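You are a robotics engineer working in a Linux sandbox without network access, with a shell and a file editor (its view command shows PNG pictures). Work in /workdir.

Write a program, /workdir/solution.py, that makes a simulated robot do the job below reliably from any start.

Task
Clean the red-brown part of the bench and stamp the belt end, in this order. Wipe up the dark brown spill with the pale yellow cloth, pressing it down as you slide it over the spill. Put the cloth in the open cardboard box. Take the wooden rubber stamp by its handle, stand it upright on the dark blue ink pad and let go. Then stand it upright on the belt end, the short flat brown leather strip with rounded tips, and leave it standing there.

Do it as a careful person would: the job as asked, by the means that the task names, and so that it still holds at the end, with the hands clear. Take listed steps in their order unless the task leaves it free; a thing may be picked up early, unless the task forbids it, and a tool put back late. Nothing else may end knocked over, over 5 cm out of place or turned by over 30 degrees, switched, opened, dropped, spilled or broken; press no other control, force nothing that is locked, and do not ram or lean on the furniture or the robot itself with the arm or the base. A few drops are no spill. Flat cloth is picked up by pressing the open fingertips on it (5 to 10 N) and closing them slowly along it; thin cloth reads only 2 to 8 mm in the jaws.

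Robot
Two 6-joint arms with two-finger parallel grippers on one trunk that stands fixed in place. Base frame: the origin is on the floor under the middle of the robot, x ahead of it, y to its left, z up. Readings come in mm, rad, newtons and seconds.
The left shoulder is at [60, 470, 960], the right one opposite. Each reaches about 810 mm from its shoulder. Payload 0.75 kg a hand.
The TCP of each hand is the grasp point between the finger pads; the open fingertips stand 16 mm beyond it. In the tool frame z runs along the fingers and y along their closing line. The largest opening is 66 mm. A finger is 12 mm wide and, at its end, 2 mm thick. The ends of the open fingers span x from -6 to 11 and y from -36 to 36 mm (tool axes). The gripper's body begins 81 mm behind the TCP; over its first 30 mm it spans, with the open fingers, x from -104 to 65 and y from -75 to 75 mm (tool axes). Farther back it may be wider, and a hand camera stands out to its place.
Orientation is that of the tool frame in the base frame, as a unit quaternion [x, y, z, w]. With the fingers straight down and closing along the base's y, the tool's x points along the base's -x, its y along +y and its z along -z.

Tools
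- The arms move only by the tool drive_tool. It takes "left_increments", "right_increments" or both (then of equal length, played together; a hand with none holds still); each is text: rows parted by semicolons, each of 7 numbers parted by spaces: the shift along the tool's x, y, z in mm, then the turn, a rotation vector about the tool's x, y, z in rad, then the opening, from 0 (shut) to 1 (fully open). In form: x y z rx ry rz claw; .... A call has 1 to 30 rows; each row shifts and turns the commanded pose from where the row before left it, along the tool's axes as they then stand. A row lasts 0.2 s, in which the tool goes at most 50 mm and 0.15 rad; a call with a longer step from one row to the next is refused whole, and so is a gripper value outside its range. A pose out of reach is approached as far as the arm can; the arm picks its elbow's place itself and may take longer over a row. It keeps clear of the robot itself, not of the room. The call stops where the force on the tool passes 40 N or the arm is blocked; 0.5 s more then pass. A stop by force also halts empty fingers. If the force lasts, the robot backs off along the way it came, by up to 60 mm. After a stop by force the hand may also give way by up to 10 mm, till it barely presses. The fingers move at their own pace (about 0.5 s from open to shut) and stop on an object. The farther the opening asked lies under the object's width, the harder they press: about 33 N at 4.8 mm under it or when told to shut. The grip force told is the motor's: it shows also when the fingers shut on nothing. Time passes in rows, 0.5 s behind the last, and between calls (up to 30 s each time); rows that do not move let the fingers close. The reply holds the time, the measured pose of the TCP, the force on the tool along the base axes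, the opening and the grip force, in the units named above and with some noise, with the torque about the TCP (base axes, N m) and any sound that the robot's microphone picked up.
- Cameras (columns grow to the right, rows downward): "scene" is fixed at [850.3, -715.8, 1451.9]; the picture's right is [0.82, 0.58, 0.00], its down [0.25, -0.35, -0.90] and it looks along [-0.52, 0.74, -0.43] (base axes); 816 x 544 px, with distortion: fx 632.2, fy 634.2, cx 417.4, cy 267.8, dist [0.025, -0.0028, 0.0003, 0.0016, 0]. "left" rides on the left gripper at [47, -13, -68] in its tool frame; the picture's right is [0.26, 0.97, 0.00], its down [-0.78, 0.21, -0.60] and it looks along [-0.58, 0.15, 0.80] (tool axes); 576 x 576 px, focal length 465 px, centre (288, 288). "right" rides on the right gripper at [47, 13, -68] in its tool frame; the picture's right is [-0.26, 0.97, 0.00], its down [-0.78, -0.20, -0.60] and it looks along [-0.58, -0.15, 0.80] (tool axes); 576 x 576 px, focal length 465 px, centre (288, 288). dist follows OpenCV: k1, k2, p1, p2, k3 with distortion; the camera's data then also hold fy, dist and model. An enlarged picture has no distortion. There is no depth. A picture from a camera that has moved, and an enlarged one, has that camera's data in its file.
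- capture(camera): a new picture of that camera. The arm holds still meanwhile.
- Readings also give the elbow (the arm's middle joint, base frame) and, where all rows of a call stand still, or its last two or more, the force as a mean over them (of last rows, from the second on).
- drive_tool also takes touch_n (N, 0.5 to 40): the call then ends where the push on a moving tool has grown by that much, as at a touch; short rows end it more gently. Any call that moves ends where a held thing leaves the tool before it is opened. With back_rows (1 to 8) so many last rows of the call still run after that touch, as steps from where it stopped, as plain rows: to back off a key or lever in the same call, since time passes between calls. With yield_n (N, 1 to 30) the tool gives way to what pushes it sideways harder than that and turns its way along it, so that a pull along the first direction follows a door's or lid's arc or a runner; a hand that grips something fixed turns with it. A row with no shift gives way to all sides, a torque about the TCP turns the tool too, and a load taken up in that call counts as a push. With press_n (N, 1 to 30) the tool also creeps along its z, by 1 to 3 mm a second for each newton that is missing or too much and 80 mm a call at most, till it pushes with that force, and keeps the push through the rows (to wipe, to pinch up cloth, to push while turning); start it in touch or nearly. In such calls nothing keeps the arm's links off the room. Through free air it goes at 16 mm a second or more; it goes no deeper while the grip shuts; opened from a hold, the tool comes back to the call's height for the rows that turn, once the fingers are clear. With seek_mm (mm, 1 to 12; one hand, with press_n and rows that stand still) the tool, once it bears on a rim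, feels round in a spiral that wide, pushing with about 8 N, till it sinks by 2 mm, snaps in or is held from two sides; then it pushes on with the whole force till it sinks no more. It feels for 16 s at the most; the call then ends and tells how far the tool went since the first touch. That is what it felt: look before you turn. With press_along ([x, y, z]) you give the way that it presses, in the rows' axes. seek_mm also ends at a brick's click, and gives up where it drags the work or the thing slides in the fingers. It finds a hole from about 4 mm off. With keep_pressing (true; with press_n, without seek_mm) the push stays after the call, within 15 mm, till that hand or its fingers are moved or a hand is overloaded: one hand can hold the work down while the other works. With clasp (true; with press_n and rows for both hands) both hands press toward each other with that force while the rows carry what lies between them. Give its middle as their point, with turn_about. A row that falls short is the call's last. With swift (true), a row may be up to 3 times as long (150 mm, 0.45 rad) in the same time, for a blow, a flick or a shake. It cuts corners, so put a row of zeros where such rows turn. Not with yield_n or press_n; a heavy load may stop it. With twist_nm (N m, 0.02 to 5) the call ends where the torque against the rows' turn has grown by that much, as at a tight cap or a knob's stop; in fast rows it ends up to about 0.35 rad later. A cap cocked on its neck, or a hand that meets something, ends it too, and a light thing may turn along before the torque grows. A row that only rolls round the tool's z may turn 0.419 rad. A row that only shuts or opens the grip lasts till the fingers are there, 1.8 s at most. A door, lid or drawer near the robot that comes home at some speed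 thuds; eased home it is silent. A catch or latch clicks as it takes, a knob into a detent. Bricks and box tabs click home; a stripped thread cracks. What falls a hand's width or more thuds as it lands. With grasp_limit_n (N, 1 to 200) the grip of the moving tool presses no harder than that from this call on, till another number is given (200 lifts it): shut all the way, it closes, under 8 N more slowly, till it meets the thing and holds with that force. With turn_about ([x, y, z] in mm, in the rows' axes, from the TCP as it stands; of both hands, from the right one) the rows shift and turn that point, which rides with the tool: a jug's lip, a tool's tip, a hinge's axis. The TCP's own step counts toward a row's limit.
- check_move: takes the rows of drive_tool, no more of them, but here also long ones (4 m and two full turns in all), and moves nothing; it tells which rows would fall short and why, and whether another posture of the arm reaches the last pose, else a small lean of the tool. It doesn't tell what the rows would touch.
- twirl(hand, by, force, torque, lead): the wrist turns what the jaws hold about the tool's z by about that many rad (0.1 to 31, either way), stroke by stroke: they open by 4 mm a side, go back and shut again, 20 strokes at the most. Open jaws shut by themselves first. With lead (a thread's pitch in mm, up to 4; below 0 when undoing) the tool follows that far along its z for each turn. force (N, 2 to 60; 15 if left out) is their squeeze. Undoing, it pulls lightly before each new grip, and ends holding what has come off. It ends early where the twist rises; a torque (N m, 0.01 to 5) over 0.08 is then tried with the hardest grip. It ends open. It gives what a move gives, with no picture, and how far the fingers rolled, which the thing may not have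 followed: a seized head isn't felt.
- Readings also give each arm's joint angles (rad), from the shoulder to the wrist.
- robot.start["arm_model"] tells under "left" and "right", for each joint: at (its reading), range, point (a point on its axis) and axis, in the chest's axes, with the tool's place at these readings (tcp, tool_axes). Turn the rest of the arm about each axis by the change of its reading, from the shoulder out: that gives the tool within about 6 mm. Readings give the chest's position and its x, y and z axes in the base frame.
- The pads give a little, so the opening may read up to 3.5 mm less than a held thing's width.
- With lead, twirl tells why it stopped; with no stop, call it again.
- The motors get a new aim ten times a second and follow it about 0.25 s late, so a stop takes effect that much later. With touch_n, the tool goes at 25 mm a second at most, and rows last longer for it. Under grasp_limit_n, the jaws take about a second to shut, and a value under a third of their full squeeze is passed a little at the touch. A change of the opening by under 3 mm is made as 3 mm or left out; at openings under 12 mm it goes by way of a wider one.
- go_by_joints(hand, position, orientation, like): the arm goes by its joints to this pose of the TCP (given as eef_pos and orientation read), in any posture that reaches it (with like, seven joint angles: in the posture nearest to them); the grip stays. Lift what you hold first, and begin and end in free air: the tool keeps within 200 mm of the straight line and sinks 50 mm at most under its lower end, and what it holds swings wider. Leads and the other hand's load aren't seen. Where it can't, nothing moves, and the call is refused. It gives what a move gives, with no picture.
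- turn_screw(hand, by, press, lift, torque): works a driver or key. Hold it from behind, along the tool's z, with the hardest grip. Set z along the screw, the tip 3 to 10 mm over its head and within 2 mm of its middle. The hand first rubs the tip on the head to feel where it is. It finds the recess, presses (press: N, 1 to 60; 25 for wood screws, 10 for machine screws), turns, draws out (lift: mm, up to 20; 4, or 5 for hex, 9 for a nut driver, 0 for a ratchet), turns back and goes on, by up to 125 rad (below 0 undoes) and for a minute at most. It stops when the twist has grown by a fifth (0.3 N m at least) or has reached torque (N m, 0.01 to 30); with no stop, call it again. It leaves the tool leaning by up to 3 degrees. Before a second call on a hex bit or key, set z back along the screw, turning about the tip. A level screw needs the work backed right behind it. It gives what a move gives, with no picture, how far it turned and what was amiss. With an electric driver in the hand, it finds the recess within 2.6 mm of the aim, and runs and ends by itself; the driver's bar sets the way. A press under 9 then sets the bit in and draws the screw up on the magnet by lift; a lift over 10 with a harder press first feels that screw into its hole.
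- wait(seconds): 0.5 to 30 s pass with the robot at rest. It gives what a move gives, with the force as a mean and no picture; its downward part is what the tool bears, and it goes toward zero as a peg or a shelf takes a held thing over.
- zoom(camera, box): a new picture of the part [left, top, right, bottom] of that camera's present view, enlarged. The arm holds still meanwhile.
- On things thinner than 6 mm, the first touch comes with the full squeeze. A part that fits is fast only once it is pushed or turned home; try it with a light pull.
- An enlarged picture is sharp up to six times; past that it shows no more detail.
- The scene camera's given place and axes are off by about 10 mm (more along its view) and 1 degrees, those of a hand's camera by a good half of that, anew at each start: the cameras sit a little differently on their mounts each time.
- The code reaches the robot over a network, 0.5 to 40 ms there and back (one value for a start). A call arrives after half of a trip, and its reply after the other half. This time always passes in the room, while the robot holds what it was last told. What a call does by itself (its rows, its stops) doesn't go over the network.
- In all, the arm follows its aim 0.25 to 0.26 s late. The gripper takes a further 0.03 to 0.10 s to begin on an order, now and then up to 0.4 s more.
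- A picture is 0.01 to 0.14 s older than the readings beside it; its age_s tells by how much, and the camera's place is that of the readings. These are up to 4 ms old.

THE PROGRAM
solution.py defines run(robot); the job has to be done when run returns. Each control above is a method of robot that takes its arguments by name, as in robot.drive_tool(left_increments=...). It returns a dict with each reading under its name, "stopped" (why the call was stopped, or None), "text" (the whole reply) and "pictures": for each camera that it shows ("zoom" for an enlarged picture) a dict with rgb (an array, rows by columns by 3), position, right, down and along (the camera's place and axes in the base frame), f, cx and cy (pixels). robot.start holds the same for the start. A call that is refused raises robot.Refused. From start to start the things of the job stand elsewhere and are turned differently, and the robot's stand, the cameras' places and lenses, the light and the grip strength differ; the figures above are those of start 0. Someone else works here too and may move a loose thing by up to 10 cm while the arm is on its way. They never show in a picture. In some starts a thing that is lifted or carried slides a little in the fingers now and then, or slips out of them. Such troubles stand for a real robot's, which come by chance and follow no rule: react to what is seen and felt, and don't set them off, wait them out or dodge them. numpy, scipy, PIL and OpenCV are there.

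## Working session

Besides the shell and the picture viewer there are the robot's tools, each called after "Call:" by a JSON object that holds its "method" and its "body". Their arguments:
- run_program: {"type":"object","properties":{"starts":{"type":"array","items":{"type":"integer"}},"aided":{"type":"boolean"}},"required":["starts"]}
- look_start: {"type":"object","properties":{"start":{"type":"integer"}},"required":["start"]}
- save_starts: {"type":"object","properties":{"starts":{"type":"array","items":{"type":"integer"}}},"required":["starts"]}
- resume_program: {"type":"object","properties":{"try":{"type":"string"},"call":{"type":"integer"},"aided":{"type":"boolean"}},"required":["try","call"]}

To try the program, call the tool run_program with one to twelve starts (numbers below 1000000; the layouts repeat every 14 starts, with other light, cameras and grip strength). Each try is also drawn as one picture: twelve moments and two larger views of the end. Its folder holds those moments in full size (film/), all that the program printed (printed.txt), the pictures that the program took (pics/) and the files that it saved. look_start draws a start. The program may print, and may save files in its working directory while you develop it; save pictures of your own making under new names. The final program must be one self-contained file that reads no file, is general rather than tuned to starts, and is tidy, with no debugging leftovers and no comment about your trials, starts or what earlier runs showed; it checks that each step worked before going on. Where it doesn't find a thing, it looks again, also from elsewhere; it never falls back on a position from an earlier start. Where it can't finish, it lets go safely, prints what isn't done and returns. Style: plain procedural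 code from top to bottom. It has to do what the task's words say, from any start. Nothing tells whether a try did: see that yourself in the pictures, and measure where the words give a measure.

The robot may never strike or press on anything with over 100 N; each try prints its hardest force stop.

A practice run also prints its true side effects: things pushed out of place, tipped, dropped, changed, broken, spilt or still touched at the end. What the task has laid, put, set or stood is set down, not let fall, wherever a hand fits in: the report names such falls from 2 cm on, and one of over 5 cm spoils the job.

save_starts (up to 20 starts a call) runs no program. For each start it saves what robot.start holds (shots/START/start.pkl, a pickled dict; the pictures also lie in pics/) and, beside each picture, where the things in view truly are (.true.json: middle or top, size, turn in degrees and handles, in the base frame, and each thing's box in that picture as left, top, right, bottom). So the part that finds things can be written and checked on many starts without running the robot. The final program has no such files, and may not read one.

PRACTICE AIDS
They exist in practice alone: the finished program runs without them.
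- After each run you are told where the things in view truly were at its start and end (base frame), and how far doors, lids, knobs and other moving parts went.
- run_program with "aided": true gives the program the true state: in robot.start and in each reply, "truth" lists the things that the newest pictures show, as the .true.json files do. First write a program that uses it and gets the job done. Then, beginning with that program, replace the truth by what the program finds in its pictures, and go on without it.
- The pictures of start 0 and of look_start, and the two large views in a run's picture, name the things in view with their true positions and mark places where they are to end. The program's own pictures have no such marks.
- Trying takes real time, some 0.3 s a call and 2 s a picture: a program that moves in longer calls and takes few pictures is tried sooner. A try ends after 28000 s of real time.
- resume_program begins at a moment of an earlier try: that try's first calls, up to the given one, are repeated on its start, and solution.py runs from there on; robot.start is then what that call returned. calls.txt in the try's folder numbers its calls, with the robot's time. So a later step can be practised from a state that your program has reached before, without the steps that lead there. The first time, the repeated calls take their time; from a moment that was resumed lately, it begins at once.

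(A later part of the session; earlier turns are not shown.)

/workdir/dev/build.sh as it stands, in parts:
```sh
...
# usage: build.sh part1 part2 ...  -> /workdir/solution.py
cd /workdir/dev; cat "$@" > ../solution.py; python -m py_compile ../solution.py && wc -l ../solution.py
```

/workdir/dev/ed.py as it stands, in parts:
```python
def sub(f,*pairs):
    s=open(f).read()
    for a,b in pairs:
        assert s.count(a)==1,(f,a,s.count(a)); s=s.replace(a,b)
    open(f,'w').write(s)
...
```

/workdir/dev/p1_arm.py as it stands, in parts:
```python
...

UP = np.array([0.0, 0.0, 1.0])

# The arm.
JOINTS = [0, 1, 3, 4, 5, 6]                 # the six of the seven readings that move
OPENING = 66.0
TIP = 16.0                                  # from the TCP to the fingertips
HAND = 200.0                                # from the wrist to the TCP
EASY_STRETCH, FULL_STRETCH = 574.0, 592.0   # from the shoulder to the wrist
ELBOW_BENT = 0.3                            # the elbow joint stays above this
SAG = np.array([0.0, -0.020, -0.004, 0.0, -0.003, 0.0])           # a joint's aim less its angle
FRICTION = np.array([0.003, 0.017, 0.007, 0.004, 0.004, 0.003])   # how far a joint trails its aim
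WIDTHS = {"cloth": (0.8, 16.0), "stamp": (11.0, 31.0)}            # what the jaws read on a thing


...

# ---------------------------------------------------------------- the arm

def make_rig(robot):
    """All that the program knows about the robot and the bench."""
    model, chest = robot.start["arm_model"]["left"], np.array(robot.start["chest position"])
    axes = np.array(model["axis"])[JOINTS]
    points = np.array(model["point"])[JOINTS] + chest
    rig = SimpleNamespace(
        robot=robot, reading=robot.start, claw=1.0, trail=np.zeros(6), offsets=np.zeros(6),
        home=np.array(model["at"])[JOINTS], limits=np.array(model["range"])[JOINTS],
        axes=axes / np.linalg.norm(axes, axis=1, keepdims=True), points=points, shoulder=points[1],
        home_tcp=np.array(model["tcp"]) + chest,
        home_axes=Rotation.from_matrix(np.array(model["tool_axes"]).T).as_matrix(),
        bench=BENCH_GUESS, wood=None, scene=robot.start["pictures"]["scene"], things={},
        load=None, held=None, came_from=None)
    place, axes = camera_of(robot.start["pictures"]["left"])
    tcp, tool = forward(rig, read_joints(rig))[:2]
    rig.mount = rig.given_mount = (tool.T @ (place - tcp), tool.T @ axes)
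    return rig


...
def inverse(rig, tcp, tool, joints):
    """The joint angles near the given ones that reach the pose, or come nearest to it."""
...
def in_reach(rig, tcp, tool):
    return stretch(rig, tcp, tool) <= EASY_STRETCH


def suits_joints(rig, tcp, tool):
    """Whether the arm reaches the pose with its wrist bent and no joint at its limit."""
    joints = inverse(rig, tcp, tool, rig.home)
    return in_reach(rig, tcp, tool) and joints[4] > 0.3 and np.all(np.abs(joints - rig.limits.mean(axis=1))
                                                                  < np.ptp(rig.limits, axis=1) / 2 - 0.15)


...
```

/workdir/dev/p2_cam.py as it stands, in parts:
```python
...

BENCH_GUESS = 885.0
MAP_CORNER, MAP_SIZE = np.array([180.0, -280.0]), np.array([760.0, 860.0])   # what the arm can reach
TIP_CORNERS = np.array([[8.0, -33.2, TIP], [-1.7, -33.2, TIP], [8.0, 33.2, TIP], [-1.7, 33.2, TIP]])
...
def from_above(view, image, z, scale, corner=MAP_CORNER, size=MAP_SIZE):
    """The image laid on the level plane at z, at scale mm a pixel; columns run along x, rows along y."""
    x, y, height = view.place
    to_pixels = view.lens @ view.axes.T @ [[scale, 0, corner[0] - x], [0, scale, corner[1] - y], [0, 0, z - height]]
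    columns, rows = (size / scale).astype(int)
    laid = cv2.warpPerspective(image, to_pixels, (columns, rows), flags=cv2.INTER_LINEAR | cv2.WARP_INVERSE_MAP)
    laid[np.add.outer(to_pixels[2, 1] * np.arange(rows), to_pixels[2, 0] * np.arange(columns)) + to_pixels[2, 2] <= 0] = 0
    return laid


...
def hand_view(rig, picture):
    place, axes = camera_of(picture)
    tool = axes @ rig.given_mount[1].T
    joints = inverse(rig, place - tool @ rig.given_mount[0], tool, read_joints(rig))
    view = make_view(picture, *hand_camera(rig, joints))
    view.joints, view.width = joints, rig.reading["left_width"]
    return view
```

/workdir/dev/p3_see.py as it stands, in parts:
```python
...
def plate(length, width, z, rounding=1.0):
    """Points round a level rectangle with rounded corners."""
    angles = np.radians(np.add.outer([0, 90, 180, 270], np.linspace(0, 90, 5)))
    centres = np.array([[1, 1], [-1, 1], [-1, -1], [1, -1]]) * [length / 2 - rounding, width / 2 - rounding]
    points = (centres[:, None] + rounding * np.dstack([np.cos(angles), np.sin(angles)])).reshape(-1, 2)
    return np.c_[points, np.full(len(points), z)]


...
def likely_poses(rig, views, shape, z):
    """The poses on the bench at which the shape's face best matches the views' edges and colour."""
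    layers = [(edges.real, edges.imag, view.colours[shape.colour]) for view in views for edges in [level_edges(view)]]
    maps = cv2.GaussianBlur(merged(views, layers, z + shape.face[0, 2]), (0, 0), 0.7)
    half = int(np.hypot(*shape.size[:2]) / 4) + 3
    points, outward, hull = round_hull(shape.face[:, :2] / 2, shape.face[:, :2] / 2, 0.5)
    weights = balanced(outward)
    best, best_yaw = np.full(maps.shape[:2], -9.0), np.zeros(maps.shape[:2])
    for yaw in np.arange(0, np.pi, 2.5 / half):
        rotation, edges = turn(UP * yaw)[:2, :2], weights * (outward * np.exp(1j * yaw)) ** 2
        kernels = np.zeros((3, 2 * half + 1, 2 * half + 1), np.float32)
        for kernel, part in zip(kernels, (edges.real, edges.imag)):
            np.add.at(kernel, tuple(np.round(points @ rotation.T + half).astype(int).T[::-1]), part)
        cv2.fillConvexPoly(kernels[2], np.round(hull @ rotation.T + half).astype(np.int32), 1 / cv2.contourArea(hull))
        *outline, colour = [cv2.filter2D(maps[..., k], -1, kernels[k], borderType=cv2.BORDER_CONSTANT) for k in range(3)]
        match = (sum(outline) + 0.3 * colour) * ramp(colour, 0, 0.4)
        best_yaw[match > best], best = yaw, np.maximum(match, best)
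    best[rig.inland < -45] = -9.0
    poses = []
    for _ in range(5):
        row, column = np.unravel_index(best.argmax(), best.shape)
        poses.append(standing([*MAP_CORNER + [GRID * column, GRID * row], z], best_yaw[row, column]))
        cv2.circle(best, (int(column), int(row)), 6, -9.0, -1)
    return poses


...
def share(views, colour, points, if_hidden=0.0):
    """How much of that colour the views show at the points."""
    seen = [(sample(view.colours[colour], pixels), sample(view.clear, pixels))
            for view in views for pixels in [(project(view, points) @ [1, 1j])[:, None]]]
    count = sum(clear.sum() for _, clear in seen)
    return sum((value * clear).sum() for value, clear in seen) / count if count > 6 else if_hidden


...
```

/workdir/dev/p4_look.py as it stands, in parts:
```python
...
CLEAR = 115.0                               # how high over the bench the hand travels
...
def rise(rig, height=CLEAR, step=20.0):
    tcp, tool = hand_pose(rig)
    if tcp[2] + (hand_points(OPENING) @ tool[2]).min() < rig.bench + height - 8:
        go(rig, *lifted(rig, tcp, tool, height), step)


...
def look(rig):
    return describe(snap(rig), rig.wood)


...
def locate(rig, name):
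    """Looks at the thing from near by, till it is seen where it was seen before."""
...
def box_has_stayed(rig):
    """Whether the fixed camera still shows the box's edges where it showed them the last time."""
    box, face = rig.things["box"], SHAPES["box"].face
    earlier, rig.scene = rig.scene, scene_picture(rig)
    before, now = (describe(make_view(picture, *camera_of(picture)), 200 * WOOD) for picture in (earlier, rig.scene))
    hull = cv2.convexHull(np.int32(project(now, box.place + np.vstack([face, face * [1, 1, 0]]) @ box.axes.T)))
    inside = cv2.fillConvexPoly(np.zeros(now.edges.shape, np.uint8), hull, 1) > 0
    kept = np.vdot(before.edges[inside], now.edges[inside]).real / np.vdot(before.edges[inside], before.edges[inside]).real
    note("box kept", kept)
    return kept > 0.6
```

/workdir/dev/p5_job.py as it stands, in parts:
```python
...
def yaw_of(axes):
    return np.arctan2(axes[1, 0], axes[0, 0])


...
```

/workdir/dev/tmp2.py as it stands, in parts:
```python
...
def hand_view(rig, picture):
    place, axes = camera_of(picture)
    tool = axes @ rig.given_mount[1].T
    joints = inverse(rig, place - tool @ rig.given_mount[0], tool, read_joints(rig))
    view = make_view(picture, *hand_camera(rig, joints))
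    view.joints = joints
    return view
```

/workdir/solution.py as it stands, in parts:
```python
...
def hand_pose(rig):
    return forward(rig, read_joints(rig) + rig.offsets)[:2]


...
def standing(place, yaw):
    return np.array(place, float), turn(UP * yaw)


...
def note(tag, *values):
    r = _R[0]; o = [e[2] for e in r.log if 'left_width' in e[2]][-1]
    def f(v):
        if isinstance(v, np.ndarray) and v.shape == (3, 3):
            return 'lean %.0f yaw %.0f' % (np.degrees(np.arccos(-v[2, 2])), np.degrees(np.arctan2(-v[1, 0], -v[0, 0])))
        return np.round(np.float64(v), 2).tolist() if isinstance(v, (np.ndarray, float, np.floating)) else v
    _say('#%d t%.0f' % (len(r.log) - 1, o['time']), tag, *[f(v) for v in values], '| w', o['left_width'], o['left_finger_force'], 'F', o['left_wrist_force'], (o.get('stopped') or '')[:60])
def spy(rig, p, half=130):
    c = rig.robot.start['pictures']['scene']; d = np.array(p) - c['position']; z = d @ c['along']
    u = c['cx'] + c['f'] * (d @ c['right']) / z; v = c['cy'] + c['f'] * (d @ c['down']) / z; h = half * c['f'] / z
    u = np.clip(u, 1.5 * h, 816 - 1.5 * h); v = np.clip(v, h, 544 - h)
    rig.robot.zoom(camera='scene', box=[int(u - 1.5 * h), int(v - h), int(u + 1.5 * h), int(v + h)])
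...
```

```bash
cd /workdir/dev && head -c 28000 p5_job.py
```

```text
# ---------------------------------------------------------------- the cloth

PINCH_FORCE, WIPE_FORCE = 7.0, 8.0
CLOSING = [*np.linspace(0.95, 0, 15), 0, 0, 0]
LANE = 16.0                                 # between two strokes of the cloth


def let_go(rig, opening=1.0):
    rig.load = None
    work_claw(rig, np.linspace(rig.reading["left_width"] / OPENING + 0.08, opening, 5).clip(0, 1))


def free_hand(rig):
    """Lifts the empty hand clear of the things and opens it."""
    rise(rig)
    if rig.claw < 1:
        let_go(rig)


def cheapest(options):
    """Of options that are a cost, the gap that is left and a plan, the cheapest plan."""
    cost, gap, plan = min(options, key=lambda option: option[0], default=(0, 0, None))
    note("plan", cost, gap, *[value for value in (plan if type(plan) is tuple else [plan]) if np.size(value) < 10])
    if gap < LEAST_GAP:
        raise GiveUp("there is no room for the hand, or the place is out of reach")
    return plan


def plan_pinch(rig, cloth, spare):
    """Where the fingertips are to pinch the cloth, and the tool's axes there; from so far up, the hand is clear."""
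    aims = [cloth.place + far * heading(bearing(rig, cloth.place) + quarter * np.pi / 2)
            for far, quarter in product((0, 12, 24, 36), range(4))]
    options = []
    for tip in cloth.places[np.unique(cdist(aims, cloth.places).argmin(axis=1))] + 2 * UP:
        cost, gap, tool = posture(rig, [tip + spare * UP, tip + 30 * UP], OPENING)
        options.append((cost + 0.4 * np.linalg.norm(tip - cloth.place), gap, (tip, tool)))
    return cheapest(options)


def pinch_on_bench(rig, tcp, tool):
    go(rig, tcp + 3 * UP, tool, 6)
    work_claw(rig, [1] * 12, **pressing(rig, PINCH_FORCE))
    work_claw(rig, CLOSING, **pressing(rig, PINCH_FORCE))


def pinch_on_rim(rig, tcp, tool):
    """Shuts the fingers on the folds over the box's rim, and lets go again if the box comes up with them."""
    move(rig, tcp, tool, within=3, step=6)
    rig.scene = scene_picture(rig)
    work_claw(rig, CLOSING)
    go(rig, tcp + 35 * UP, tool, 6)
    if not box_has_stayed(rig):
        go(rig, tcp, tool, 4)
        let_go(rig)
        locate(rig, "box")


def pick_cloth(rig):
    """Pinches the cloth near its middle and lifts it."""
    for attempt in range(6):
        free_hand(rig)
        cloth = locate(rig, "cloth")
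        draped = cloth.place[2] > rig.bench + 30
        tip, tool = plan_pinch(rig, cloth, 12 if draped else 0)
        tcp = tip - tool @ FINGERTIP
        travel(rig, tcp, tool)
        go(rig, tcp + 40 * UP, tool, 20)
        move(rig, tcp + 25 * UP, tool, within=5, step=20)
        if draped:
            pinch_on_rim(rig, tcp + (3, 0, 6)[attempt % 3] * UP, tool)
        elif share([look(rig)], "yellow", tip + plate(30, 30, 0, 15)) > 0.3:
            pinch_on_bench(rig, tcp, tool)
        note("pinched", hand_pose(rig)[0] - tcp)
        rise(rig, CLOTH_CLEAR, 15)
        if jaws_hold(rig, "cloth"):
            rig.load, rig.came_from = "cloth", rig.came_from or (tip, 0.0)
            return
    raise GiveUp("the cloth can't be picked up")


def strokes(places, angle, beyond):
    """A path over the places, to and fro at that angle, that goes so far beyond them."""
    along, across = heading(angle), heading(angle + np.pi / 2)
    ahead, aside = places @ along, places @ across
    half = max(np.ptp(aside) / 2 + min(beyond - 8, 0), 4)
    path = []
    for k, lane in enumerate((aside.min() + aside.max()) / 2 + np.linspace(-half, half, int(2 * half / LANE) + 2)):
        near = ahead[np.abs(aside - lane) <= max(LANE, np.abs(aside - lane).min())]
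        ends = (near.min() + near.max()) / 2 + np.array([1, -1]) * max(np.ptp(near) / 2 + beyond, 14) * (-1) ** k
        path += [end * along + lane * across + UP * (places[0, 2] + 3) for end in ends]


def plan_wipe(rig, places, angle):
    """The fingertips' path, as wide as the things round the places allow, and the tool's axes on it."""
    options = []
    for beyond in (16, 4, -8, -20):
        path = strokes(places, angle, beyond)
        rolls = sorted(range(-90, 91, 15), key=abs)
        cost, gap, tool = posture(rig, np.vstack([path, (path[:2].mean(axis=0), path[-2:].mean(axis=0))]), 3.0, rolls)
        options.append((cost - 1.2 * beyond, gap, (path, tool)))
        note("wipe option", beyond, cost, gap)
        if gap > 14:
            break
    return cheapest(options)


def wipe(rig, places, angle):
    """Presses the cloth down and slides it over the places; returns whether it got to the end."""
    path, tool = plan_wipe(rig, places, angle)
    tcps = path - tool @ FINGERTIP
    travel(rig, tcps[0], tool, CLOTH_CLEAR)
    go(rig, tcps[0] + 25 * UP, tool, 20)
    go(rig, tcps[0] + 5 * UP, tool, 6)
    work_claw(rig, [0] * 10, **pressing(rig, WIPE_FORCE))
    level = UP * (hand_pose(rig)[0][2] - tcps[0][2])
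    stopped = follow(rig, [(tcp + level, tool) for tcp in tcps[1:]], 10, **pressing(rig, WIPE_FORCE))
    note("wiped", level[2], hand_pose(rig)[0] - tcps[-1])
    spy(rig, tcps[0])
    rise(rig, CLOTH_CLEAR)
    return not stopped


def left_of_spill(rig):
    """The places at and round the spill that are still tinged by it; all of them if they can't be seen."""
    spill = rig.things["spill"]
    for roll, distance in [(0, 330), (0.7, 380), (-0.7, 380), (1.4, 400)]:
        view = look_at(rig, spill.place, distance, CORNER_PIXEL, roll, CLOTH_CLEAR)
        views = without([view], rig, ["box", "stamp"])
        shown = places_of(rig, colour_map(views, "reddish", rig.bench) > 0.5)
        part = np.mean(cdist(spill.places, shown).min(axis=1, initial=np.inf) < GRID)
        places = places_of(rig, patches(colour_map(views, "trace", rig.bench) > 0.5, 3))
        places = places[cdist(places, spill.places).min(axis=1) < 25]
        note("left", part, len(places) * GRID ** 2)
        if part > 0.95:
            return places
    return spill.places


def wipe_up(rig):
    """Wipes over all of the spill twice, and then over whatever still shows of it."""
    spill = rig.things["spill"]
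    places, passes = spill.places, 0
    for attempt in range(10):
        with suppress(Slipped):
            if not rig.load:
                pick_cloth(rig)
            passes += wipe(rig, places, bearing(rig, spill.place) + attempt % 2 * np.pi / 2)
            if passes >= 2:
                places = left_of_spill(rig)
                if len(places) * GRID ** 2 <= 25:
                    return
    raise GiveUp("some of the spill still shows")


def lay_cloth_down(rig, place):
    tip = place + 20 * UP
    tool = cheapest([posture(rig, [tip], 36.0)])
    travel(rig, tip - tool @ FINGERTIP, tool, CLOTH_CLEAR)
    go(rig, tip - tool @ FINGERTIP, tool, 15)
    let_go(rig, 0.55)
    rig.things["cloth"].place = place
    free_hand(rig)


def plan_drop(rig, box):
    """The pose in which the fingers are as deep in the box, and as near its middle, as the hand allows."""
    options = []
    for nearer, height in product((0, 12, 24), (50, 62, 74, 86, 98)):
        tip = box.place - nearer * heading(bearing(rig, box.place)) + height * UP
        cost, gap, tool = posture(rig, [tip], 36.0, margin=18.0)
        options.append((cost + 0.5 * nearer + 0.5 * height, gap, (tip, tool)))
    tip, tool = cheapest(options)
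    return tip - tool @ FINGERTIP, tool


def lower_into_box(rig):
    """Carries the cloth to the box, after it if it has been moved, and lets it go there; returns whether it did."""
    for _ in range(3):
        box = rig.things["box"]
        tcp, tool = plan_drop(rig, box)
        travel(rig, tcp, tool, CLOTH_CLEAR)
        if box_has_stayed(rig):
            go(rig, tcp + 12 * UP, tool, 12)
            move(rig, tcp, tool, within=7, step=5)
            note("down", hand_pose(rig)[0] - tcp)
            spy(rig, box.place + 70 * UP, 170)
            let_go(rig, 0.55)
            rig.things["cloth"].place = box.place
            rise(rig, CLEAR + 30)
            return True
        found = recognise(rig, look_at(rig, box.place, 520, (105, 115), height=CLOTH_CLEAR), "box")
        note("box again", found and found.place - box.place, found and found.score)
        if not found:
            break
        rig.things["box"] = found
    lay_cloth_down(rig, rig.came_from[0])
    locate(rig, "box")
    return False


def cloth_in_box(rig):
    """Whether the cloth shows inside the box, and none of it on the rim or round where it left the hand."""
    free_hand(rig)
    for name, distance, roll in [("cloth", 330, 0), ("box", 420, 0.6), ("box", 420, -0.6)]:
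        view = look_at(rig, rig.things[name].place + 35 * UP, distance, roll=roll)
        box = rig.things["box"] = recognise(rig, view, "box") or rig.things["box"]
        inside = share([view], "yellow", box.place + block((-85, 85), (-55, 55), (66, 66)) @ box.axes.T)
        outside = search(rig, [view], "cloth")
        note("in box", inside, outside and outside.place)
        if outside:
            rig.things["cloth"] = outside
            return False
        if inside > 0.03:
            return True
    return False


def stow_cloth(rig):
    for _ in range(5):
        with suppress(Slipped):
            if not rig.load:
                pick_cloth(rig)
            lower_into_box(rig)
        if cloth_in_box(rig):
            return
    raise GiveUp("the cloth doesn't lie in the box")


# ---------------------------------------------------------------- the stamp

GRIP = np.array([2.5, 0.0, 0.0])            # where the handle lies between the fingers
GRIP_HEIGHT, KNOB_HEIGHT = 56.0, 64.0       # over the stamp's sole
SKEW = -0.26                                # turned so from the closing line, the stamp lies across the picture
CARRY = 30.0                                # the sole's height over the bench on the way
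SET_FORCE = 4.0
SLACK = {"pad": (9.0, 9.0, 0.3), "belt": (12.0, 4.5, 0.15)}   # along, across and in turn


def yaw_of(axes):
    return np.arctan2(axes[1, 0], axes[0, 0])


def roll_of(rig, tcp, tool):
    return wrap(bearing(rig, tcp) + np.pi - yaw_of(tool), 2 * np.pi)


def stands_on(rig, name):
    stamp, target = rig.things["stamp"], rig.things[name]
    off = [*((stamp.place - target.place) @ target.axes)[:2], wrap(yaw_of(stamp.axes) - yaw_of(target.axes), np.pi)]
    note("off " + name, np.array(off), stamp.score, target.score)
    return np.all(np.abs(off) <= SLACK[name])


def goal_on(rig, name):
    return rig.things[name].place + TOPS[name] * UP, yaw_of(rig.things[name].axes)


def hand_for(rig, held, place, yaw, roll=0.0):
    """The hand's pose in which the stamp that it holds so stands at the place; of the two, the one in reach
    that is nearer to this roll."""
    tools = [turn(UP * (yaw + flip)) @ held[1].T for flip in (0, np.pi)]
    return min([(place - tool @ held[0], tool) for tool in tools], key=lambda pose: (
        stretch(rig, *pose) > FULL_STRETCH, abs(roll_of(rig, *pose) - roll)))


def grip_point(rig, stamp, tool):
    """Where the TCP is when the fingers are round the stamp's handle, and off the bench."""
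    tcp = stamp.place + GRIP_HEIGHT * stamp.axes[:, 2] - tool @ GRIP
    return np.r_[tcp[:2], max(tcp[2], rig.bench + 3 - (finger(OPENING, 1) @ tool[2]).min())]


def in_hand(stamp, tcp, tool):
    return tool.T @ (stamp.place - tcp), tool.T @ stamp.axes


def both_ends(rig, stamp, tool, place, yaw):
    """The hand's poses as it takes the stamp so and as it stands it at the place, and its least gap in them."""
    tcp, hand = grip_point(rig, stamp, tool), hand_points(OPENING)
    poses = [(tcp, tool), hand_for(rig, in_hand(stamp, tcp, tool), place, yaw)]
    return poses, min(min(gap_to(rig, ["box"], at + hand @ axes.T), at[2] + (BODY @ axes[2]).min() - rig.bench)
                      for at, axes in poses)


def plan_grip(rig, stamp, name):
    """The tool's axes for taking the stamp, such that it can be stood on that thing."""
    options = []
    for lean, roll in product(np.radians(np.arange(0, 45, 3)), np.radians(np.arange(-100, 101, 10))):
        tool = tool_axes(rig, stamp.place, lean, roll)
        poses, gap = both_ends(rig, stamp, tool, *goal_on(rig, name))
        if all(in_reach(rig, at + 20 * UP, axes) for at, axes in poses):
            skew = wrap(yaw_of(tool) + np.pi / 2 - yaw_of(stamp.axes) - SKEW, np.pi)
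            cost = 6 * lean + 6 * skew ** 2 + 0.3 * (roll ** 2 + roll_of(rig, *poses[1]) ** 2)
            options.append((cost + 0.2 * max(20 - gap, 0), gap, tool))
    return cheapest(options)


def plan_righting(rig, stamp):
    """The tool's axes for taking the fallen stamp, and the yaw at which it can then be stood on the pad.
    The hand leans over the handle's end, and after the quarter turn it leans the other way."""
    options, (place, yaw) = [], goal_on(rig, "pad")
    toward_sole = np.arctan2(-stamp.axes[1, 2], -stamp.axes[0, 2])
    for lean, roll, across in product(np.radians(np.arange(15, 66, 5)), (0, np.pi), (0, np.pi / 2)):
        tool = turn(UP * toward_sole) @ turn([0, np.pi - lean, 0]) @ turn([0, 0, roll])
        poses, gap = both_ends(rig, stamp, tool, place, yaw + across)
        if all(suits_joints(rig, at + 20 * UP, axes) for at, axes in poses):
            cost = abs(lean - 0.7) + 0.3 * across + 0.05 * max(30 - gap, 0)
            options.append((cost, gap, (tool, yaw + across)))
    return cheapest(options)


def take_stamp(rig, tool):
    """Grips the stamp's handle, looking at it on the way down; returns whether it did."""
    stamp = rig.things["stamp"]
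    tcp = grip_point(rig, stamp, tool)
    travel(rig, tcp, tool, stamp.place[2] - rig.bench + 105)
    if not upright(stamp.axes):
        go(rig, tcp + 32 * UP, tool, 15)
    for above, within in [(20, 4), (0, 2)]:
        found = refit(rig, [look(rig)], "stamp", stamp.place, stamp.axes)
        note("stamp at", above, found and found.place - stamp.place, found and found.score, found and found.seen)
        if not found:
            return False
        stamp = rig.things["stamp"] = found
        move(rig, grip_point(rig, stamp, tool) + above * UP, tool, within, 12)
    work_claw(rig, [0.7, 0.55, 0.45, 0, 0])
    rig.held = in_hand(stamp, *hand_pose(rig))
    note("gripped", rig.held[0])
    if jaws_hold(rig, "stamp"):
        rig.load = "stamp"
    else:
        let_go(rig)
    return rig.load is not None


def see_held(rig):
    """Notes how the stamp lies in the fingers, where it may have slid; returns the view."""
    view = look(rig)
    tcp, tool = hand_pose(rig)
    place, axes = tcp + tool @ rig.held[0], tool @ rig.held[1]
    spread = np.array([1.5, 1.5, 2.5, 0.04, 0.04, 0.06])
    found = fit([view], SHAPES["stamp"], place, axes, spread)
    if found.score < 0.7:
        knob = place + KNOB_HEIGHT * axes[:, 2]
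        swung = [turn(tool[:, 1] * angle) @ axes for angle in np.linspace(-1.05, 1.05, 15)]
        guesses = [(knob - (KNOB_HEIGHT + slid) * each[:, 2], each) for each, slid in product(swung, (0, 8))]
        found = best_of([found, *(fit([view], SHAPES["stamp"], *guess, spread) for guess in guesses)])
    note("held", tool.T @ (found.place - tcp) - rig.held[0], np.degrees(turn_between(axes, found.axes)), found.score, found.seen)
    if found.score > 0.4:
        rig.held = in_hand(found, tcp, tool)
    rig.things["stamp"].place, rig.things["stamp"].axes = tcp + tool @ rig.held[0], tool @ rig.held[1]
    return view


def carry(rig, place, yaw):
    """Carries the stamp low over the bench till it hangs over the place."""
    tcp, tool = hand_pose(rig)
    sole = tcp + tool @ rig.held[0]
    there, axes = hand_for(rig, rig.held, place, yaw)
    height = rig.bench + CARRY
    if gap_to(rig, ["box"], np.linspace(sole, place, 30)) < 45:
        height += SHAPES["box"].size[2] - 10
    start, end = tcp + UP * (height - sole[2]), there + UP * (height - place[2])
    half = (start + end) / 2
    half_roll = (roll_of(rig, end, axes) - roll_of(rig, start, tool)) / 2
    go(rig, start, tool, 8)
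    go(rig, half, turn(UP * (bearing(rig, half) - bearing(rig, start) - half_roll)) @ tool, 18)
    go(rig, end, axes, 18)


def hang_over(rig, place, yaw, above):
    tcp, tool = hand_for(rig, rig.held, place, yaw, roll_of(rig, *hand_pose(rig)))
    if above:
        move(rig, tcp + above * UP, tool, within=2, step=8)
    else:
        go(rig, tcp, tool, 3)
    note("hover", hand_pose(rig)[0] - tcp)


def has_stayed(rig, view, name):
    """Whether what shows of that thing round the stamp lies where the thing was last seen."""
    last = rig.things[name]
    found = fit(without([view], rig, ["stamp"]), SHAPES[name], last.place, last.axes, np.array([2, 2, 2, 0, 0, 0.02]))
    note("target", found.place - last.place, found.score / last.score, found.seen, found.colour)
    return found.score > 0.68 * last.score and np.linalg.norm((found.place - last.place)[:2]) < 5


def set_down(rig, place, yaw, target=None):
    """Stands the stamp at the place, lets go and draws the hand up; returns False, still holding the stamp,
    if the target isn't there any more."""
    carry(rig, place, yaw)
    for above in (16, 10):
        view = see_held(rig)
        if target and not has_stayed(rig, view, target):
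            return False
        hang_over(rig, place, yaw, above)
    hang_over(rig, place, yaw, 0)
    work_claw(rig, [0] * 8, **pressing(rig, SET_FORCE))
    tcp, tool = hand_pose(rig)
    note("set", tcp + tool @ rig.held[0] - place)
    rig.things["stamp"].place, rig.things["stamp"].axes = standing(place, yaw_of(tool @ rig.held[1]))
    spy(rig, place + 30 * UP, 70)
    let_go(rig)
    rise(rig, place[2] - rig.bench + CLEAR, 12)
    return True


def seen_standing(rig, name):
    """Whether the view from over the stamp shows it standing on that thing."""
    view = look(rig)
    stamp = refit(rig, [view], "stamp", rig.things["stamp"].place, rig.things["stamp"].axes)
    note("after stamp", stamp and stamp.place - rig.things["stamp"].place, stamp and stamp.score, stamp and stamp.seen)
    if stamp:
        rig.things["stamp"] = stamp
    return stamp and has_stayed(rig, view, name) and stands_on(rig, name)


def right_stamp(rig):
    """Takes the fallen stamp, turns it upright high over the things and stands it on the pad."""
    locate(rig, "pad")
    tool, yaw = plan_righting(rig, rig.things["stamp"])
    rig.came_from = goal_on(rig, "pad")[0], yaw
    if take_stamp(rig, tool):
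        tcp, tool = hand_for(rig, rig.held, *rig.came_from)
        travel(rig, tcp, tool_axes(rig, tcp), CLEAR + 35)
        travel(rig, tcp, tool, CLEAR + 35)
        set_down(rig, *rig.came_from)


def stand_stamp_on(rig, name):
    """If the thing seems to be gone from under the stamp, the stamp is put back and the thing is looked for."""
    doubted = np.full(3, np.inf)
    for _ in range(8):
        free_hand(rig)
        stamp = locate(rig, "stamp")
        with suppress(Slipped):
            if not upright(stamp.axes):
                right_stamp(rig)
                continue
            target = locate(rig, name)
            if stands_on(rig, name):
                return
            rig.came_from = stamp.place, yaw_of(stamp.axes)
            confirmed = np.linalg.norm(target.place - doubted) < 4
            if not take_stamp(rig, plan_grip(rig, stamp, name)):
                continue
            if not set_down(rig, *goal_on(rig, name), target=None if confirmed else name):
                doubted = target.place
                set_down(rig, *rig.came_from)
            elif seen_standing(rig, name):
                return
    raise GiveUp(f"the stamp doesn't stand on the {name}")


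# ---------------------------------------------------------------- the job

def withdraw(rig):
    """Puts down what the hand still holds and takes the hand away from the things."""
    with suppress(GiveUp, rig.robot.Refused):
        if rig.load == "cloth":
            lay_cloth_down(rig, rig.came_from[0])
        elif rig.load == "stamp":
            set_down(rig, *rig.came_from)
    with suppress(GiveUp, rig.robot.Refused):
        if rig.load:
            work_claw(rig, [0] * 30, **pressing(rig, SET_FORCE))
            let_go(rig)
        free_hand(rig)
        travel(rig, *tour_pose(rig, TOUR[0]))


def run(robot):
    rig = make_rig(robot)
    to_do = ["wipe up the spill", "put the cloth in the box", "stand the stamp on the ink pad",
             "stand the stamp on the belt end"]
    try:
        survey(rig, ["stamp", "box", "pad", "belt", "cloth", "spill"])
        note("survey", rig.bench, *[thing.place for thing in rig.things.values()])
        wipe_up(rig)
        to_do.pop(0)
        stow_cloth(rig)
        to_do.pop(0)
        stand_stamp_on(rig, "pad")
        to_do.pop(0)
        stand_stamp_on(rig, "belt")
        print("The job is done.")
    except (GiveUp, robot.Refused) as trouble:
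        print(f"Stopped: {trouble}. Not done: {'; '.join(to_do)}.")
    withdraw(rig)
```

```bash
cd /workdir/dev && tail -c +28001 p5_job.py
```

```text
(no output)
```

```bash
cd /workdir/dev && cat ed.py && cat logwrap.py && cat chk.py && awk 'length>120 {print FILENAME": "FNR": "length}' p1_arm.py p2_cam.py p3_see.py p4_look.py p5_job.py; ls /workdir /workdir/tries 2>/dev/null | head -40
```

```text
def sub(f,*pairs):
    s=open(f).read()
    for a,b in pairs:
        assert s.count(a)==1,(f,a,s.count(a)); s=s.replace(a,b)
    open(f,'w').write(s)
def cut(f,a,b):
    s=open(f).read(); i=s.index(a); return s[i:s.index(b,i)] if b else s[i:]

# ---- development wrapper (not part of the final program) ----
import pickle as _pk, copy as _copy
_R = []
def _say(*a):
    print(*a, file=open('notes.txt', 'a'))
def note(tag, *values):
    r = _R[0]; o = [e[2] for e in r.log if 'left_width' in e[2]][-1]
    def f(v):
        if isinstance(v, np.ndarray) and v.shape == (3, 3):
            return 'lean %.0f yaw %.0f' % (np.degrees(np.arccos(-v[2, 2])), np.degrees(np.arctan2(-v[1, 0], -v[0, 0])))
        return np.round(np.float64(v), 2).tolist() if isinstance(v, (np.ndarray, float, np.floating)) else v
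    _say('#%d t%.0f' % (len(r.log) - 1, o['time']), tag, *[f(v) for v in values], '| w', o['left_width'], o['left_finger_force'], 'F', o['left_wrist_force'], (o.get('stopped') or '')[:60])
def spy(rig, p, half=130):
    c = rig.robot.start['pictures']['scene']; d = np.array(p) - c['position']; z = d @ c['along']
    u = c['cx'] + c['f'] * (d @ c['right']) / z; v = c['cy'] + c['f'] * (d @ c['down']) / z; h = half * c['f'] / z
    u = np.clip(u, 1.5 * h, 816 - 1.5 * h); v = np.clip(v, h, 544 - h)
    rig.robot.zoom(camera='scene', box=[int(u - 1.5 * h), int(v - h), int(u + 1.5 * h), int(v + h)])
class _Log:
    def __init__(s, r):
        s._r = r; s.start = r.start; s.Refused = r.Refused; s.log = [('start', {}, s._pack(r.start))]; s.states = {}
    def _pack(s, out):
        o = dict(out)
        o['pictures'] = {}
        for c, p in (out.get('pictures') or {}).items():
            q = dict(p); q['png'] = cv2.imencode('.png', np.ascontiguousarray(q.pop('rgb')[:, :, ::-1]))[1].tobytes(); o['pictures'][c] = q
        return o
    def __getattr__(s, n):
        f = getattr(s._r, n)
        def g(**k):
            out = f(**k); s.log.append((n, k, s._pack(out)))
            if out.get('stopped'): [p('#%d STOPPED' % (len(s.log) - 1), out['stopped'][:110], out.get('left_wrist_force')) for p in (print, _say)]
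            if n in ('capture', 'zoom') and _RIG:
                s.states[len(s.log) - 1] = _pk.dumps({a: b for a, b in vars(_RIG[0]).items() if a not in ('robot', 'reading', 'inland', 'scene')})
            return out
        return g
_run = run; _make_rig = make_rig; _RIG = []
def make_rig(robot):
    _RIG.append(_make_rig(robot)); return _RIG[-1]
def run(robot):
    r = _Log(robot); _R[:] = [r]; _RIG.clear()
    try:
        _run(r)
    finally:
        _pk.dump(r.log, open('log.pkl', 'wb')); _pk.dump((r.states, getattr(_RIG[0], 'inland', None)), open('states.pkl', 'wb'))
# chk.py runs...: spill before / after (bench plane), stamp on pad, stamp on belt -> a.jpg
from off import *
m=module(*PARTS); m.note=lambda *a:0; ims=[];lab=[]
for run in sys.argv[1:]:
    L,at=replay(m,run); N=[l.split() for l in open(f'../runs/{run}/notes.txt')]
    ids=[i for i,e in enumerate(L) if 'left' in e[2].get('pictures',{}) and i>0]
    rig,_=at(ids[-1]); sp=rig.things['spill'].place; t0=int([w for w in N if w[2]=='wiped'][-1][0][1:])
    def best(ii):
        B=None
        for i in ii:
            r=types.SimpleNamespace(**vars(rig)); r.reading=[o for n,k,o in L[:i+1] if 'left_eef_pos' in o][-1]
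            v=m.hand_view(r,L[i][2]['pictures']['left']); im=m.from_above(v,v.rgb,rig.bench,.6,sp[:2]-72,np.array([144.,144]))
            f=im.astype(float); ok=((f[...,0]>70)&(f[...,1]<.72*f[...,0])).mean()-np.linalg.norm(v.place-sp)/5000
            if B is None or ok>B[0]: B=(ok,im)
        return B[1]
    ims+=[best(ids[:7]),best([i for i in ids if i>t0])]
    A=[int(w[0][1:]) for w in N if w[2]=='after']
    ims+=[L[i][2]['pictures']['left']['rgb'][:330,125:455] for i in (A[0],A[-1])] if A else [ims[-1]*0]*2; lab+=[run[9:]]*4
    g=lambda tag,k:[' '.join(w[k[0]:k[1]]) for w in N if ' '.join(w[2:]).startswith(tag)]
    print(run,'left',g('left',(3,5)),'stamp moved',g('locate stamp',(4,6))[:1],'inbox',g('in box',(4,5)),'kept',g('box kept',(4,5)),[' '.join(w[:4]) for w in N if 'SLIPPED' in w or 'STOPPED' in w or w[2]=='box' and w[3]=='again'])
sheet(ims,'a.jpg',8,220,lab)
p2_cam.py: 36: 122
p3_see.py: 140: 121
p4_look.py: 164: 154
p4_look.py: 186: 123
p5_job.py: 348: 129
/workdir:
__pycache__
dev
pics
runs
shots
solution.py
start0
```

```bash
cd /workdir/dev && mkdir -p old3 && cp p?_*.py old3/ && cat > e2.py <<'EOF'
from ed import *
sub('p1_arm.py',
('''    joints = inverse(rig, tcp, tool, rig.home)
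    return in_reach(rig, tcp, tool) and joints[4] > 0.3 and np.all(np.abs(joints - rig.limits.mean(axis=1))
                                                                  < np.ptp(rig.limits, axis=1) / 2 - 0.15)
''','''    joints = inverse(rig, tcp, tool, rig.home)
    play = np.minimum(joints - rig.limits[:, 0], rig.limits[:, 1] - joints)
    return in_reach(rig, tcp, tool) and joints[4] > 0.3 and play.min() > 0.15
'''),
('''        bench=BENCH_GUESS, wood=None, scene=robot.start["pictures"]["scene"], things={},
''','''        bench=BENCH_GUESS, wood=None, inland=None, scene=robot.start["pictures"]["scene"], things={},
'''),
('''UP = np.array([0.0, 0.0, 1.0])

# The arm.
JOINTS = [0, 1, 3, 4, 5, 6]                 # the six of the seven readings that move
OPENING = 66.0
TIP = 16.0                                  # from the TCP to the fingertips
HAND = 200.0                                # from the wrist to the TCP
EASY_STRETCH, FULL_STRETCH = 574.0, 592.0   # from the shoulder to the wrist
ELBOW_BENT = 0.3                            # the elbow joint stays above this
SAG = np.array([0.0, -0.020, -0.004, 0.0, -0.003, 0.0])           # a joint's aim less its angle
FRICTION = np.array([0.003, 0.017, 0.007, 0.004, 0.004, 0.003])   # how far a joint trails its aim
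WIDTHS = {"cloth": (0.8, 16.0), "stamp": (11.0, 31.0)}            # what the jaws read on a thing
''','''UP = np.array([0.0, 0.0, 1.0])
BENCH_GUESS = 885.0                         # the bench's height, till it has been measured
'''),
('''# ---------------------------------------------------------------- the arm

''','''# ---------------------------------------------------------------- the arm

JOINTS = [0, 1, 3, 4, 5, 6]                 # the six of the seven readings that move
OPENING = 66.0
TIP = 16.0                                  # from the TCP to the fingertips
HAND = 200.0                                # from the wrist to the TCP
EASY_STRETCH, FULL_STRETCH = 574.0, 592.0   # from the shoulder to the wrist
ELBOW_BENT = 0.3                            # the elbow joint stays above this
SAG = np.array([0.0, -0.020, -0.004, 0.0, -0.003, 0.0])           # a joint's aim less its angle
FRICTION = np.array([0.003, 0.017, 0.007, 0.004, 0.004, 0.003])   # how far a joint trails its aim
WIDTHS = {"cloth": (0.8, 16.0), "stamp": (11.0, 31.0)}            # what the jaws read on a thing


'''))
sub('p2_cam.py',
('BENCH_GUESS = 885.0\n',''),
('''    laid[np.add.outer(to_pixels[2, 1] * np.arange(rows), to_pixels[2, 0] * np.arange(columns)) + to_pixels[2, 2] <= 0] = 0
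''','''    depth = np.add.outer(to_pixels[2, 1] * np.arange(rows), to_pixels[2, 0] * np.arange(columns)) + to_pixels[2, 2]
    laid[depth <= 0] = 0
'''),
('''    view.joints, view.width = joints, rig.reading["left_width"]
''','''    view.joints = joints
'''))
sub('p3_see.py',
('''        *outline, colour = [cv2.filter2D(maps[..., k], -1, kernels[k], borderType=cv2.BORDER_CONSTANT) for k in range(3)]
''','''        *outline, colour = [cv2.filter2D(maps[..., k], -1, kernel, borderType=cv2.BORDER_CONSTANT)
                            for k, kernel in enumerate(kernels)]
'''))
sub('p4_look.py',
('''    kept = np.vdot(before.edges[inside], now.edges[inside]).real / np.vdot(before.edges[inside], before.edges[inside]).real
''','''    old, new = before.edges[inside], now.edges[inside]
    kept = np.vdot(old, new).real / np.vdot(old, old).real
'''))
sub('p5_job.py',
('''    cost, gap, plan = min(options''','''    _, gap, plan = min(options'''),
('note("plan", cost, gap,','note("plan", _, gap,'),
('''        elif share([look(rig)], "yellow", tip + plate(30, 30, 0, 15)) > 0.3:
''','''        elif share([look(rig)], "yellow", cloth.places[::3]) > max(0.8 - 0.15 * attempt, 0.3):
'''),
('''"""Pinches the cloth near its middle and lifts it."""''','''"""Pinches the cloth near its middle, if a last look shows it still there, and lifts it."""'''),
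('''    """Carries the cloth to the box, after it if it has been moved, and lets it go there; returns whether it did."""''',
 '''    """Lets the cloth go in the box, wherever that now stands; if the box is lost, frees the hand to look for it."""'''),
('''            rise(rig, CLEAR + 30)
            return True
''','''            rise(rig, CLEAR + 30)
            return
'''),
('''    locate(rig, "box")
    return False
''','''    locate(rig, "box")
'''))
EOF
python e2.py && cat > final.py <<'EOF'
# tidy build: the parts without their note()/spy() lines
import re,ast
parts=[re.sub(r'(?m)^ *(note|spy)\(.*\n','',open(p).read()).strip('\n') for p in 'p1_arm.py p2_cam.py p3_see.py p4_look.py p5_job.py'.split()]
s='\n\n\n'.join(parts)+'\n'
open('../solution.py','w').write(s); t=ast.parse(s)
print(len(s.splitlines()),'lines; long:',[i+1 for i,l in enumerate(s.splitlines()) if len(l)>120])
loads={n.id for n in ast.walk(t) if isinstance(n,ast.Name) and isinstance(n.ctx,ast.Load)}
top=[n.name for n in t.body if isinstance(n,(ast.FunctionDef,ast.ClassDef))]+[x.id for n in t.body if isinstance(n,ast.Assign) for x in ast.walk(n) if isinstance(x,ast.Name) and isinstance(x.ctx,ast.Store)]+[a.asname or a.name for n in t.body if isinstance(n,(ast.Import,ast.ImportFrom)) for a in n.names]
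print('unused top:',[n for n in top if n not in loads])
import builtins
for f in [n for n in t.body if isinstance(n,ast.FunctionDef)]:
    L={n.id for n in ast.walk(f) if isinstance(n,ast.Name) and isinstance(n.ctx,ast.Load)}
    S={n.id for n in ast.walk(f) if isinstance(n,ast.Name) and isinstance(n.ctx,ast.Store)}|{a.arg for n in ast.walk(f) if isinstance(n,ast.arguments) for a in n.args+([n.vararg] if n.vararg else [])+([n.kwarg] if n.kwarg else [])}|{n.name for n in ast.walk(f) if isinstance(n,(ast.FunctionDef,ast.ExceptHandler)) and n is not f and n.name}
    if S-L-{'_'}: print('unused in',f.name,S-L)
    if L-S-set(top)-set(dir(builtins)): print('UNDEFINED in',f.name,L-S-set(top)-set(dir(builtins)))
EOF
python final.py; grep -n "width" ../solution.py | head -30; grep -n '"wood"\|"smooth"\|"tan"\|"blue"\|"yellow"\|"spill"\|"trace"\|"cool"\|"reddish"' ../solution.py | wc -l
```

```text
1356 lines; long: []
unused top: ['run']
unused in set_down {'tcp'}
141:    return WIDTHS[name][0] < rig.reading["left_width"] < WIDTHS[name][1]
374:def plate(length, width, z, rounding=1.0):
377:    centres = np.array([[1, 1], [-1, 1], [-1, -1], [1, -1]]) * [length / 2 - rounding, width / 2 - rounding]
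418:# What has no fixed shape: its colour, the colour of its core, its least width in cells and the core's least area.
707:def finger(width, side):
710:    return np.vstack([block((3 - wide, 3 + wide), (width / 2, width / 2 + thick), (z, z))
719:def hand_points(width):
720:    return np.vstack([finger(width, 1), finger(width, -1), BODY])
728:        for length, width, height in [(62, 30, 20), (28, 28, 78)] if name == "stamp" else [SHAPES[name].size]:
729:            out = np.abs(local[:, :2]) - [length / 2, width / 2]
735:def posture(rig, tips, width, rolls=(0,), margin=22.0):
738:    hand, best = hand_points(width), (np.inf, -np.inf, None)
898:    work_claw(rig, np.linspace(rig.reading["left_width"] / OPENING + 0.08, opening, 5).clip(0, 1))
31
```

```bash
cd /workdir/dev && cat > e3.py <<'EOF'
from ed import *
sub('p5_job.py',
('''    tcp, tool = hand_pose(rig)
    note("set", tcp + tool @ rig.held[0] - place)
    rig.things["stamp"].place, rig.things["stamp"].axes = standing(place, yaw_of(tool @ rig.held[1]))
''','''    tool = hand_pose(rig)[1]
    note("set", hand_pose(rig)[0] + tool @ rig.held[0] - place)
    rig.things["stamp"].place, rig.things["stamp"].axes = standing(place, yaw_of(tool @ rig.held[1]))
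'''))
EOF
python e3.py; python final.py; cp ../solution.py final_a.py; grep -n "note\|spy\|print" ../solution.py; python - <<'EOF'
used=set(list(range(46))+[47,48,54,55,69,83,97,1001,2002,3004,4007,5011,60013,70019,81234,123456,345679,777777,999331])
import random
random.seed(5)
out=[]
for L in range(14):
    while True:
        s=random.randrange(100,999999)
        if s%14==L and s not in used: out.append(s); break
print(out)
EOF
```

```text
1356 lines; long: []
unused top: ['run']
145:    """Keeps the reading, and notes where the load is if it has left the hand."""
1353:        print("The job is done.")
1355:        print(f"Stopped: {trouble}. Not done: {'; '.join(to_do)}.")
[988330, 813751, 276726, 710965, 372712, 59869, 813378, 356573, 51010, 559547, 622912, 441179, 909620, 696373]
```

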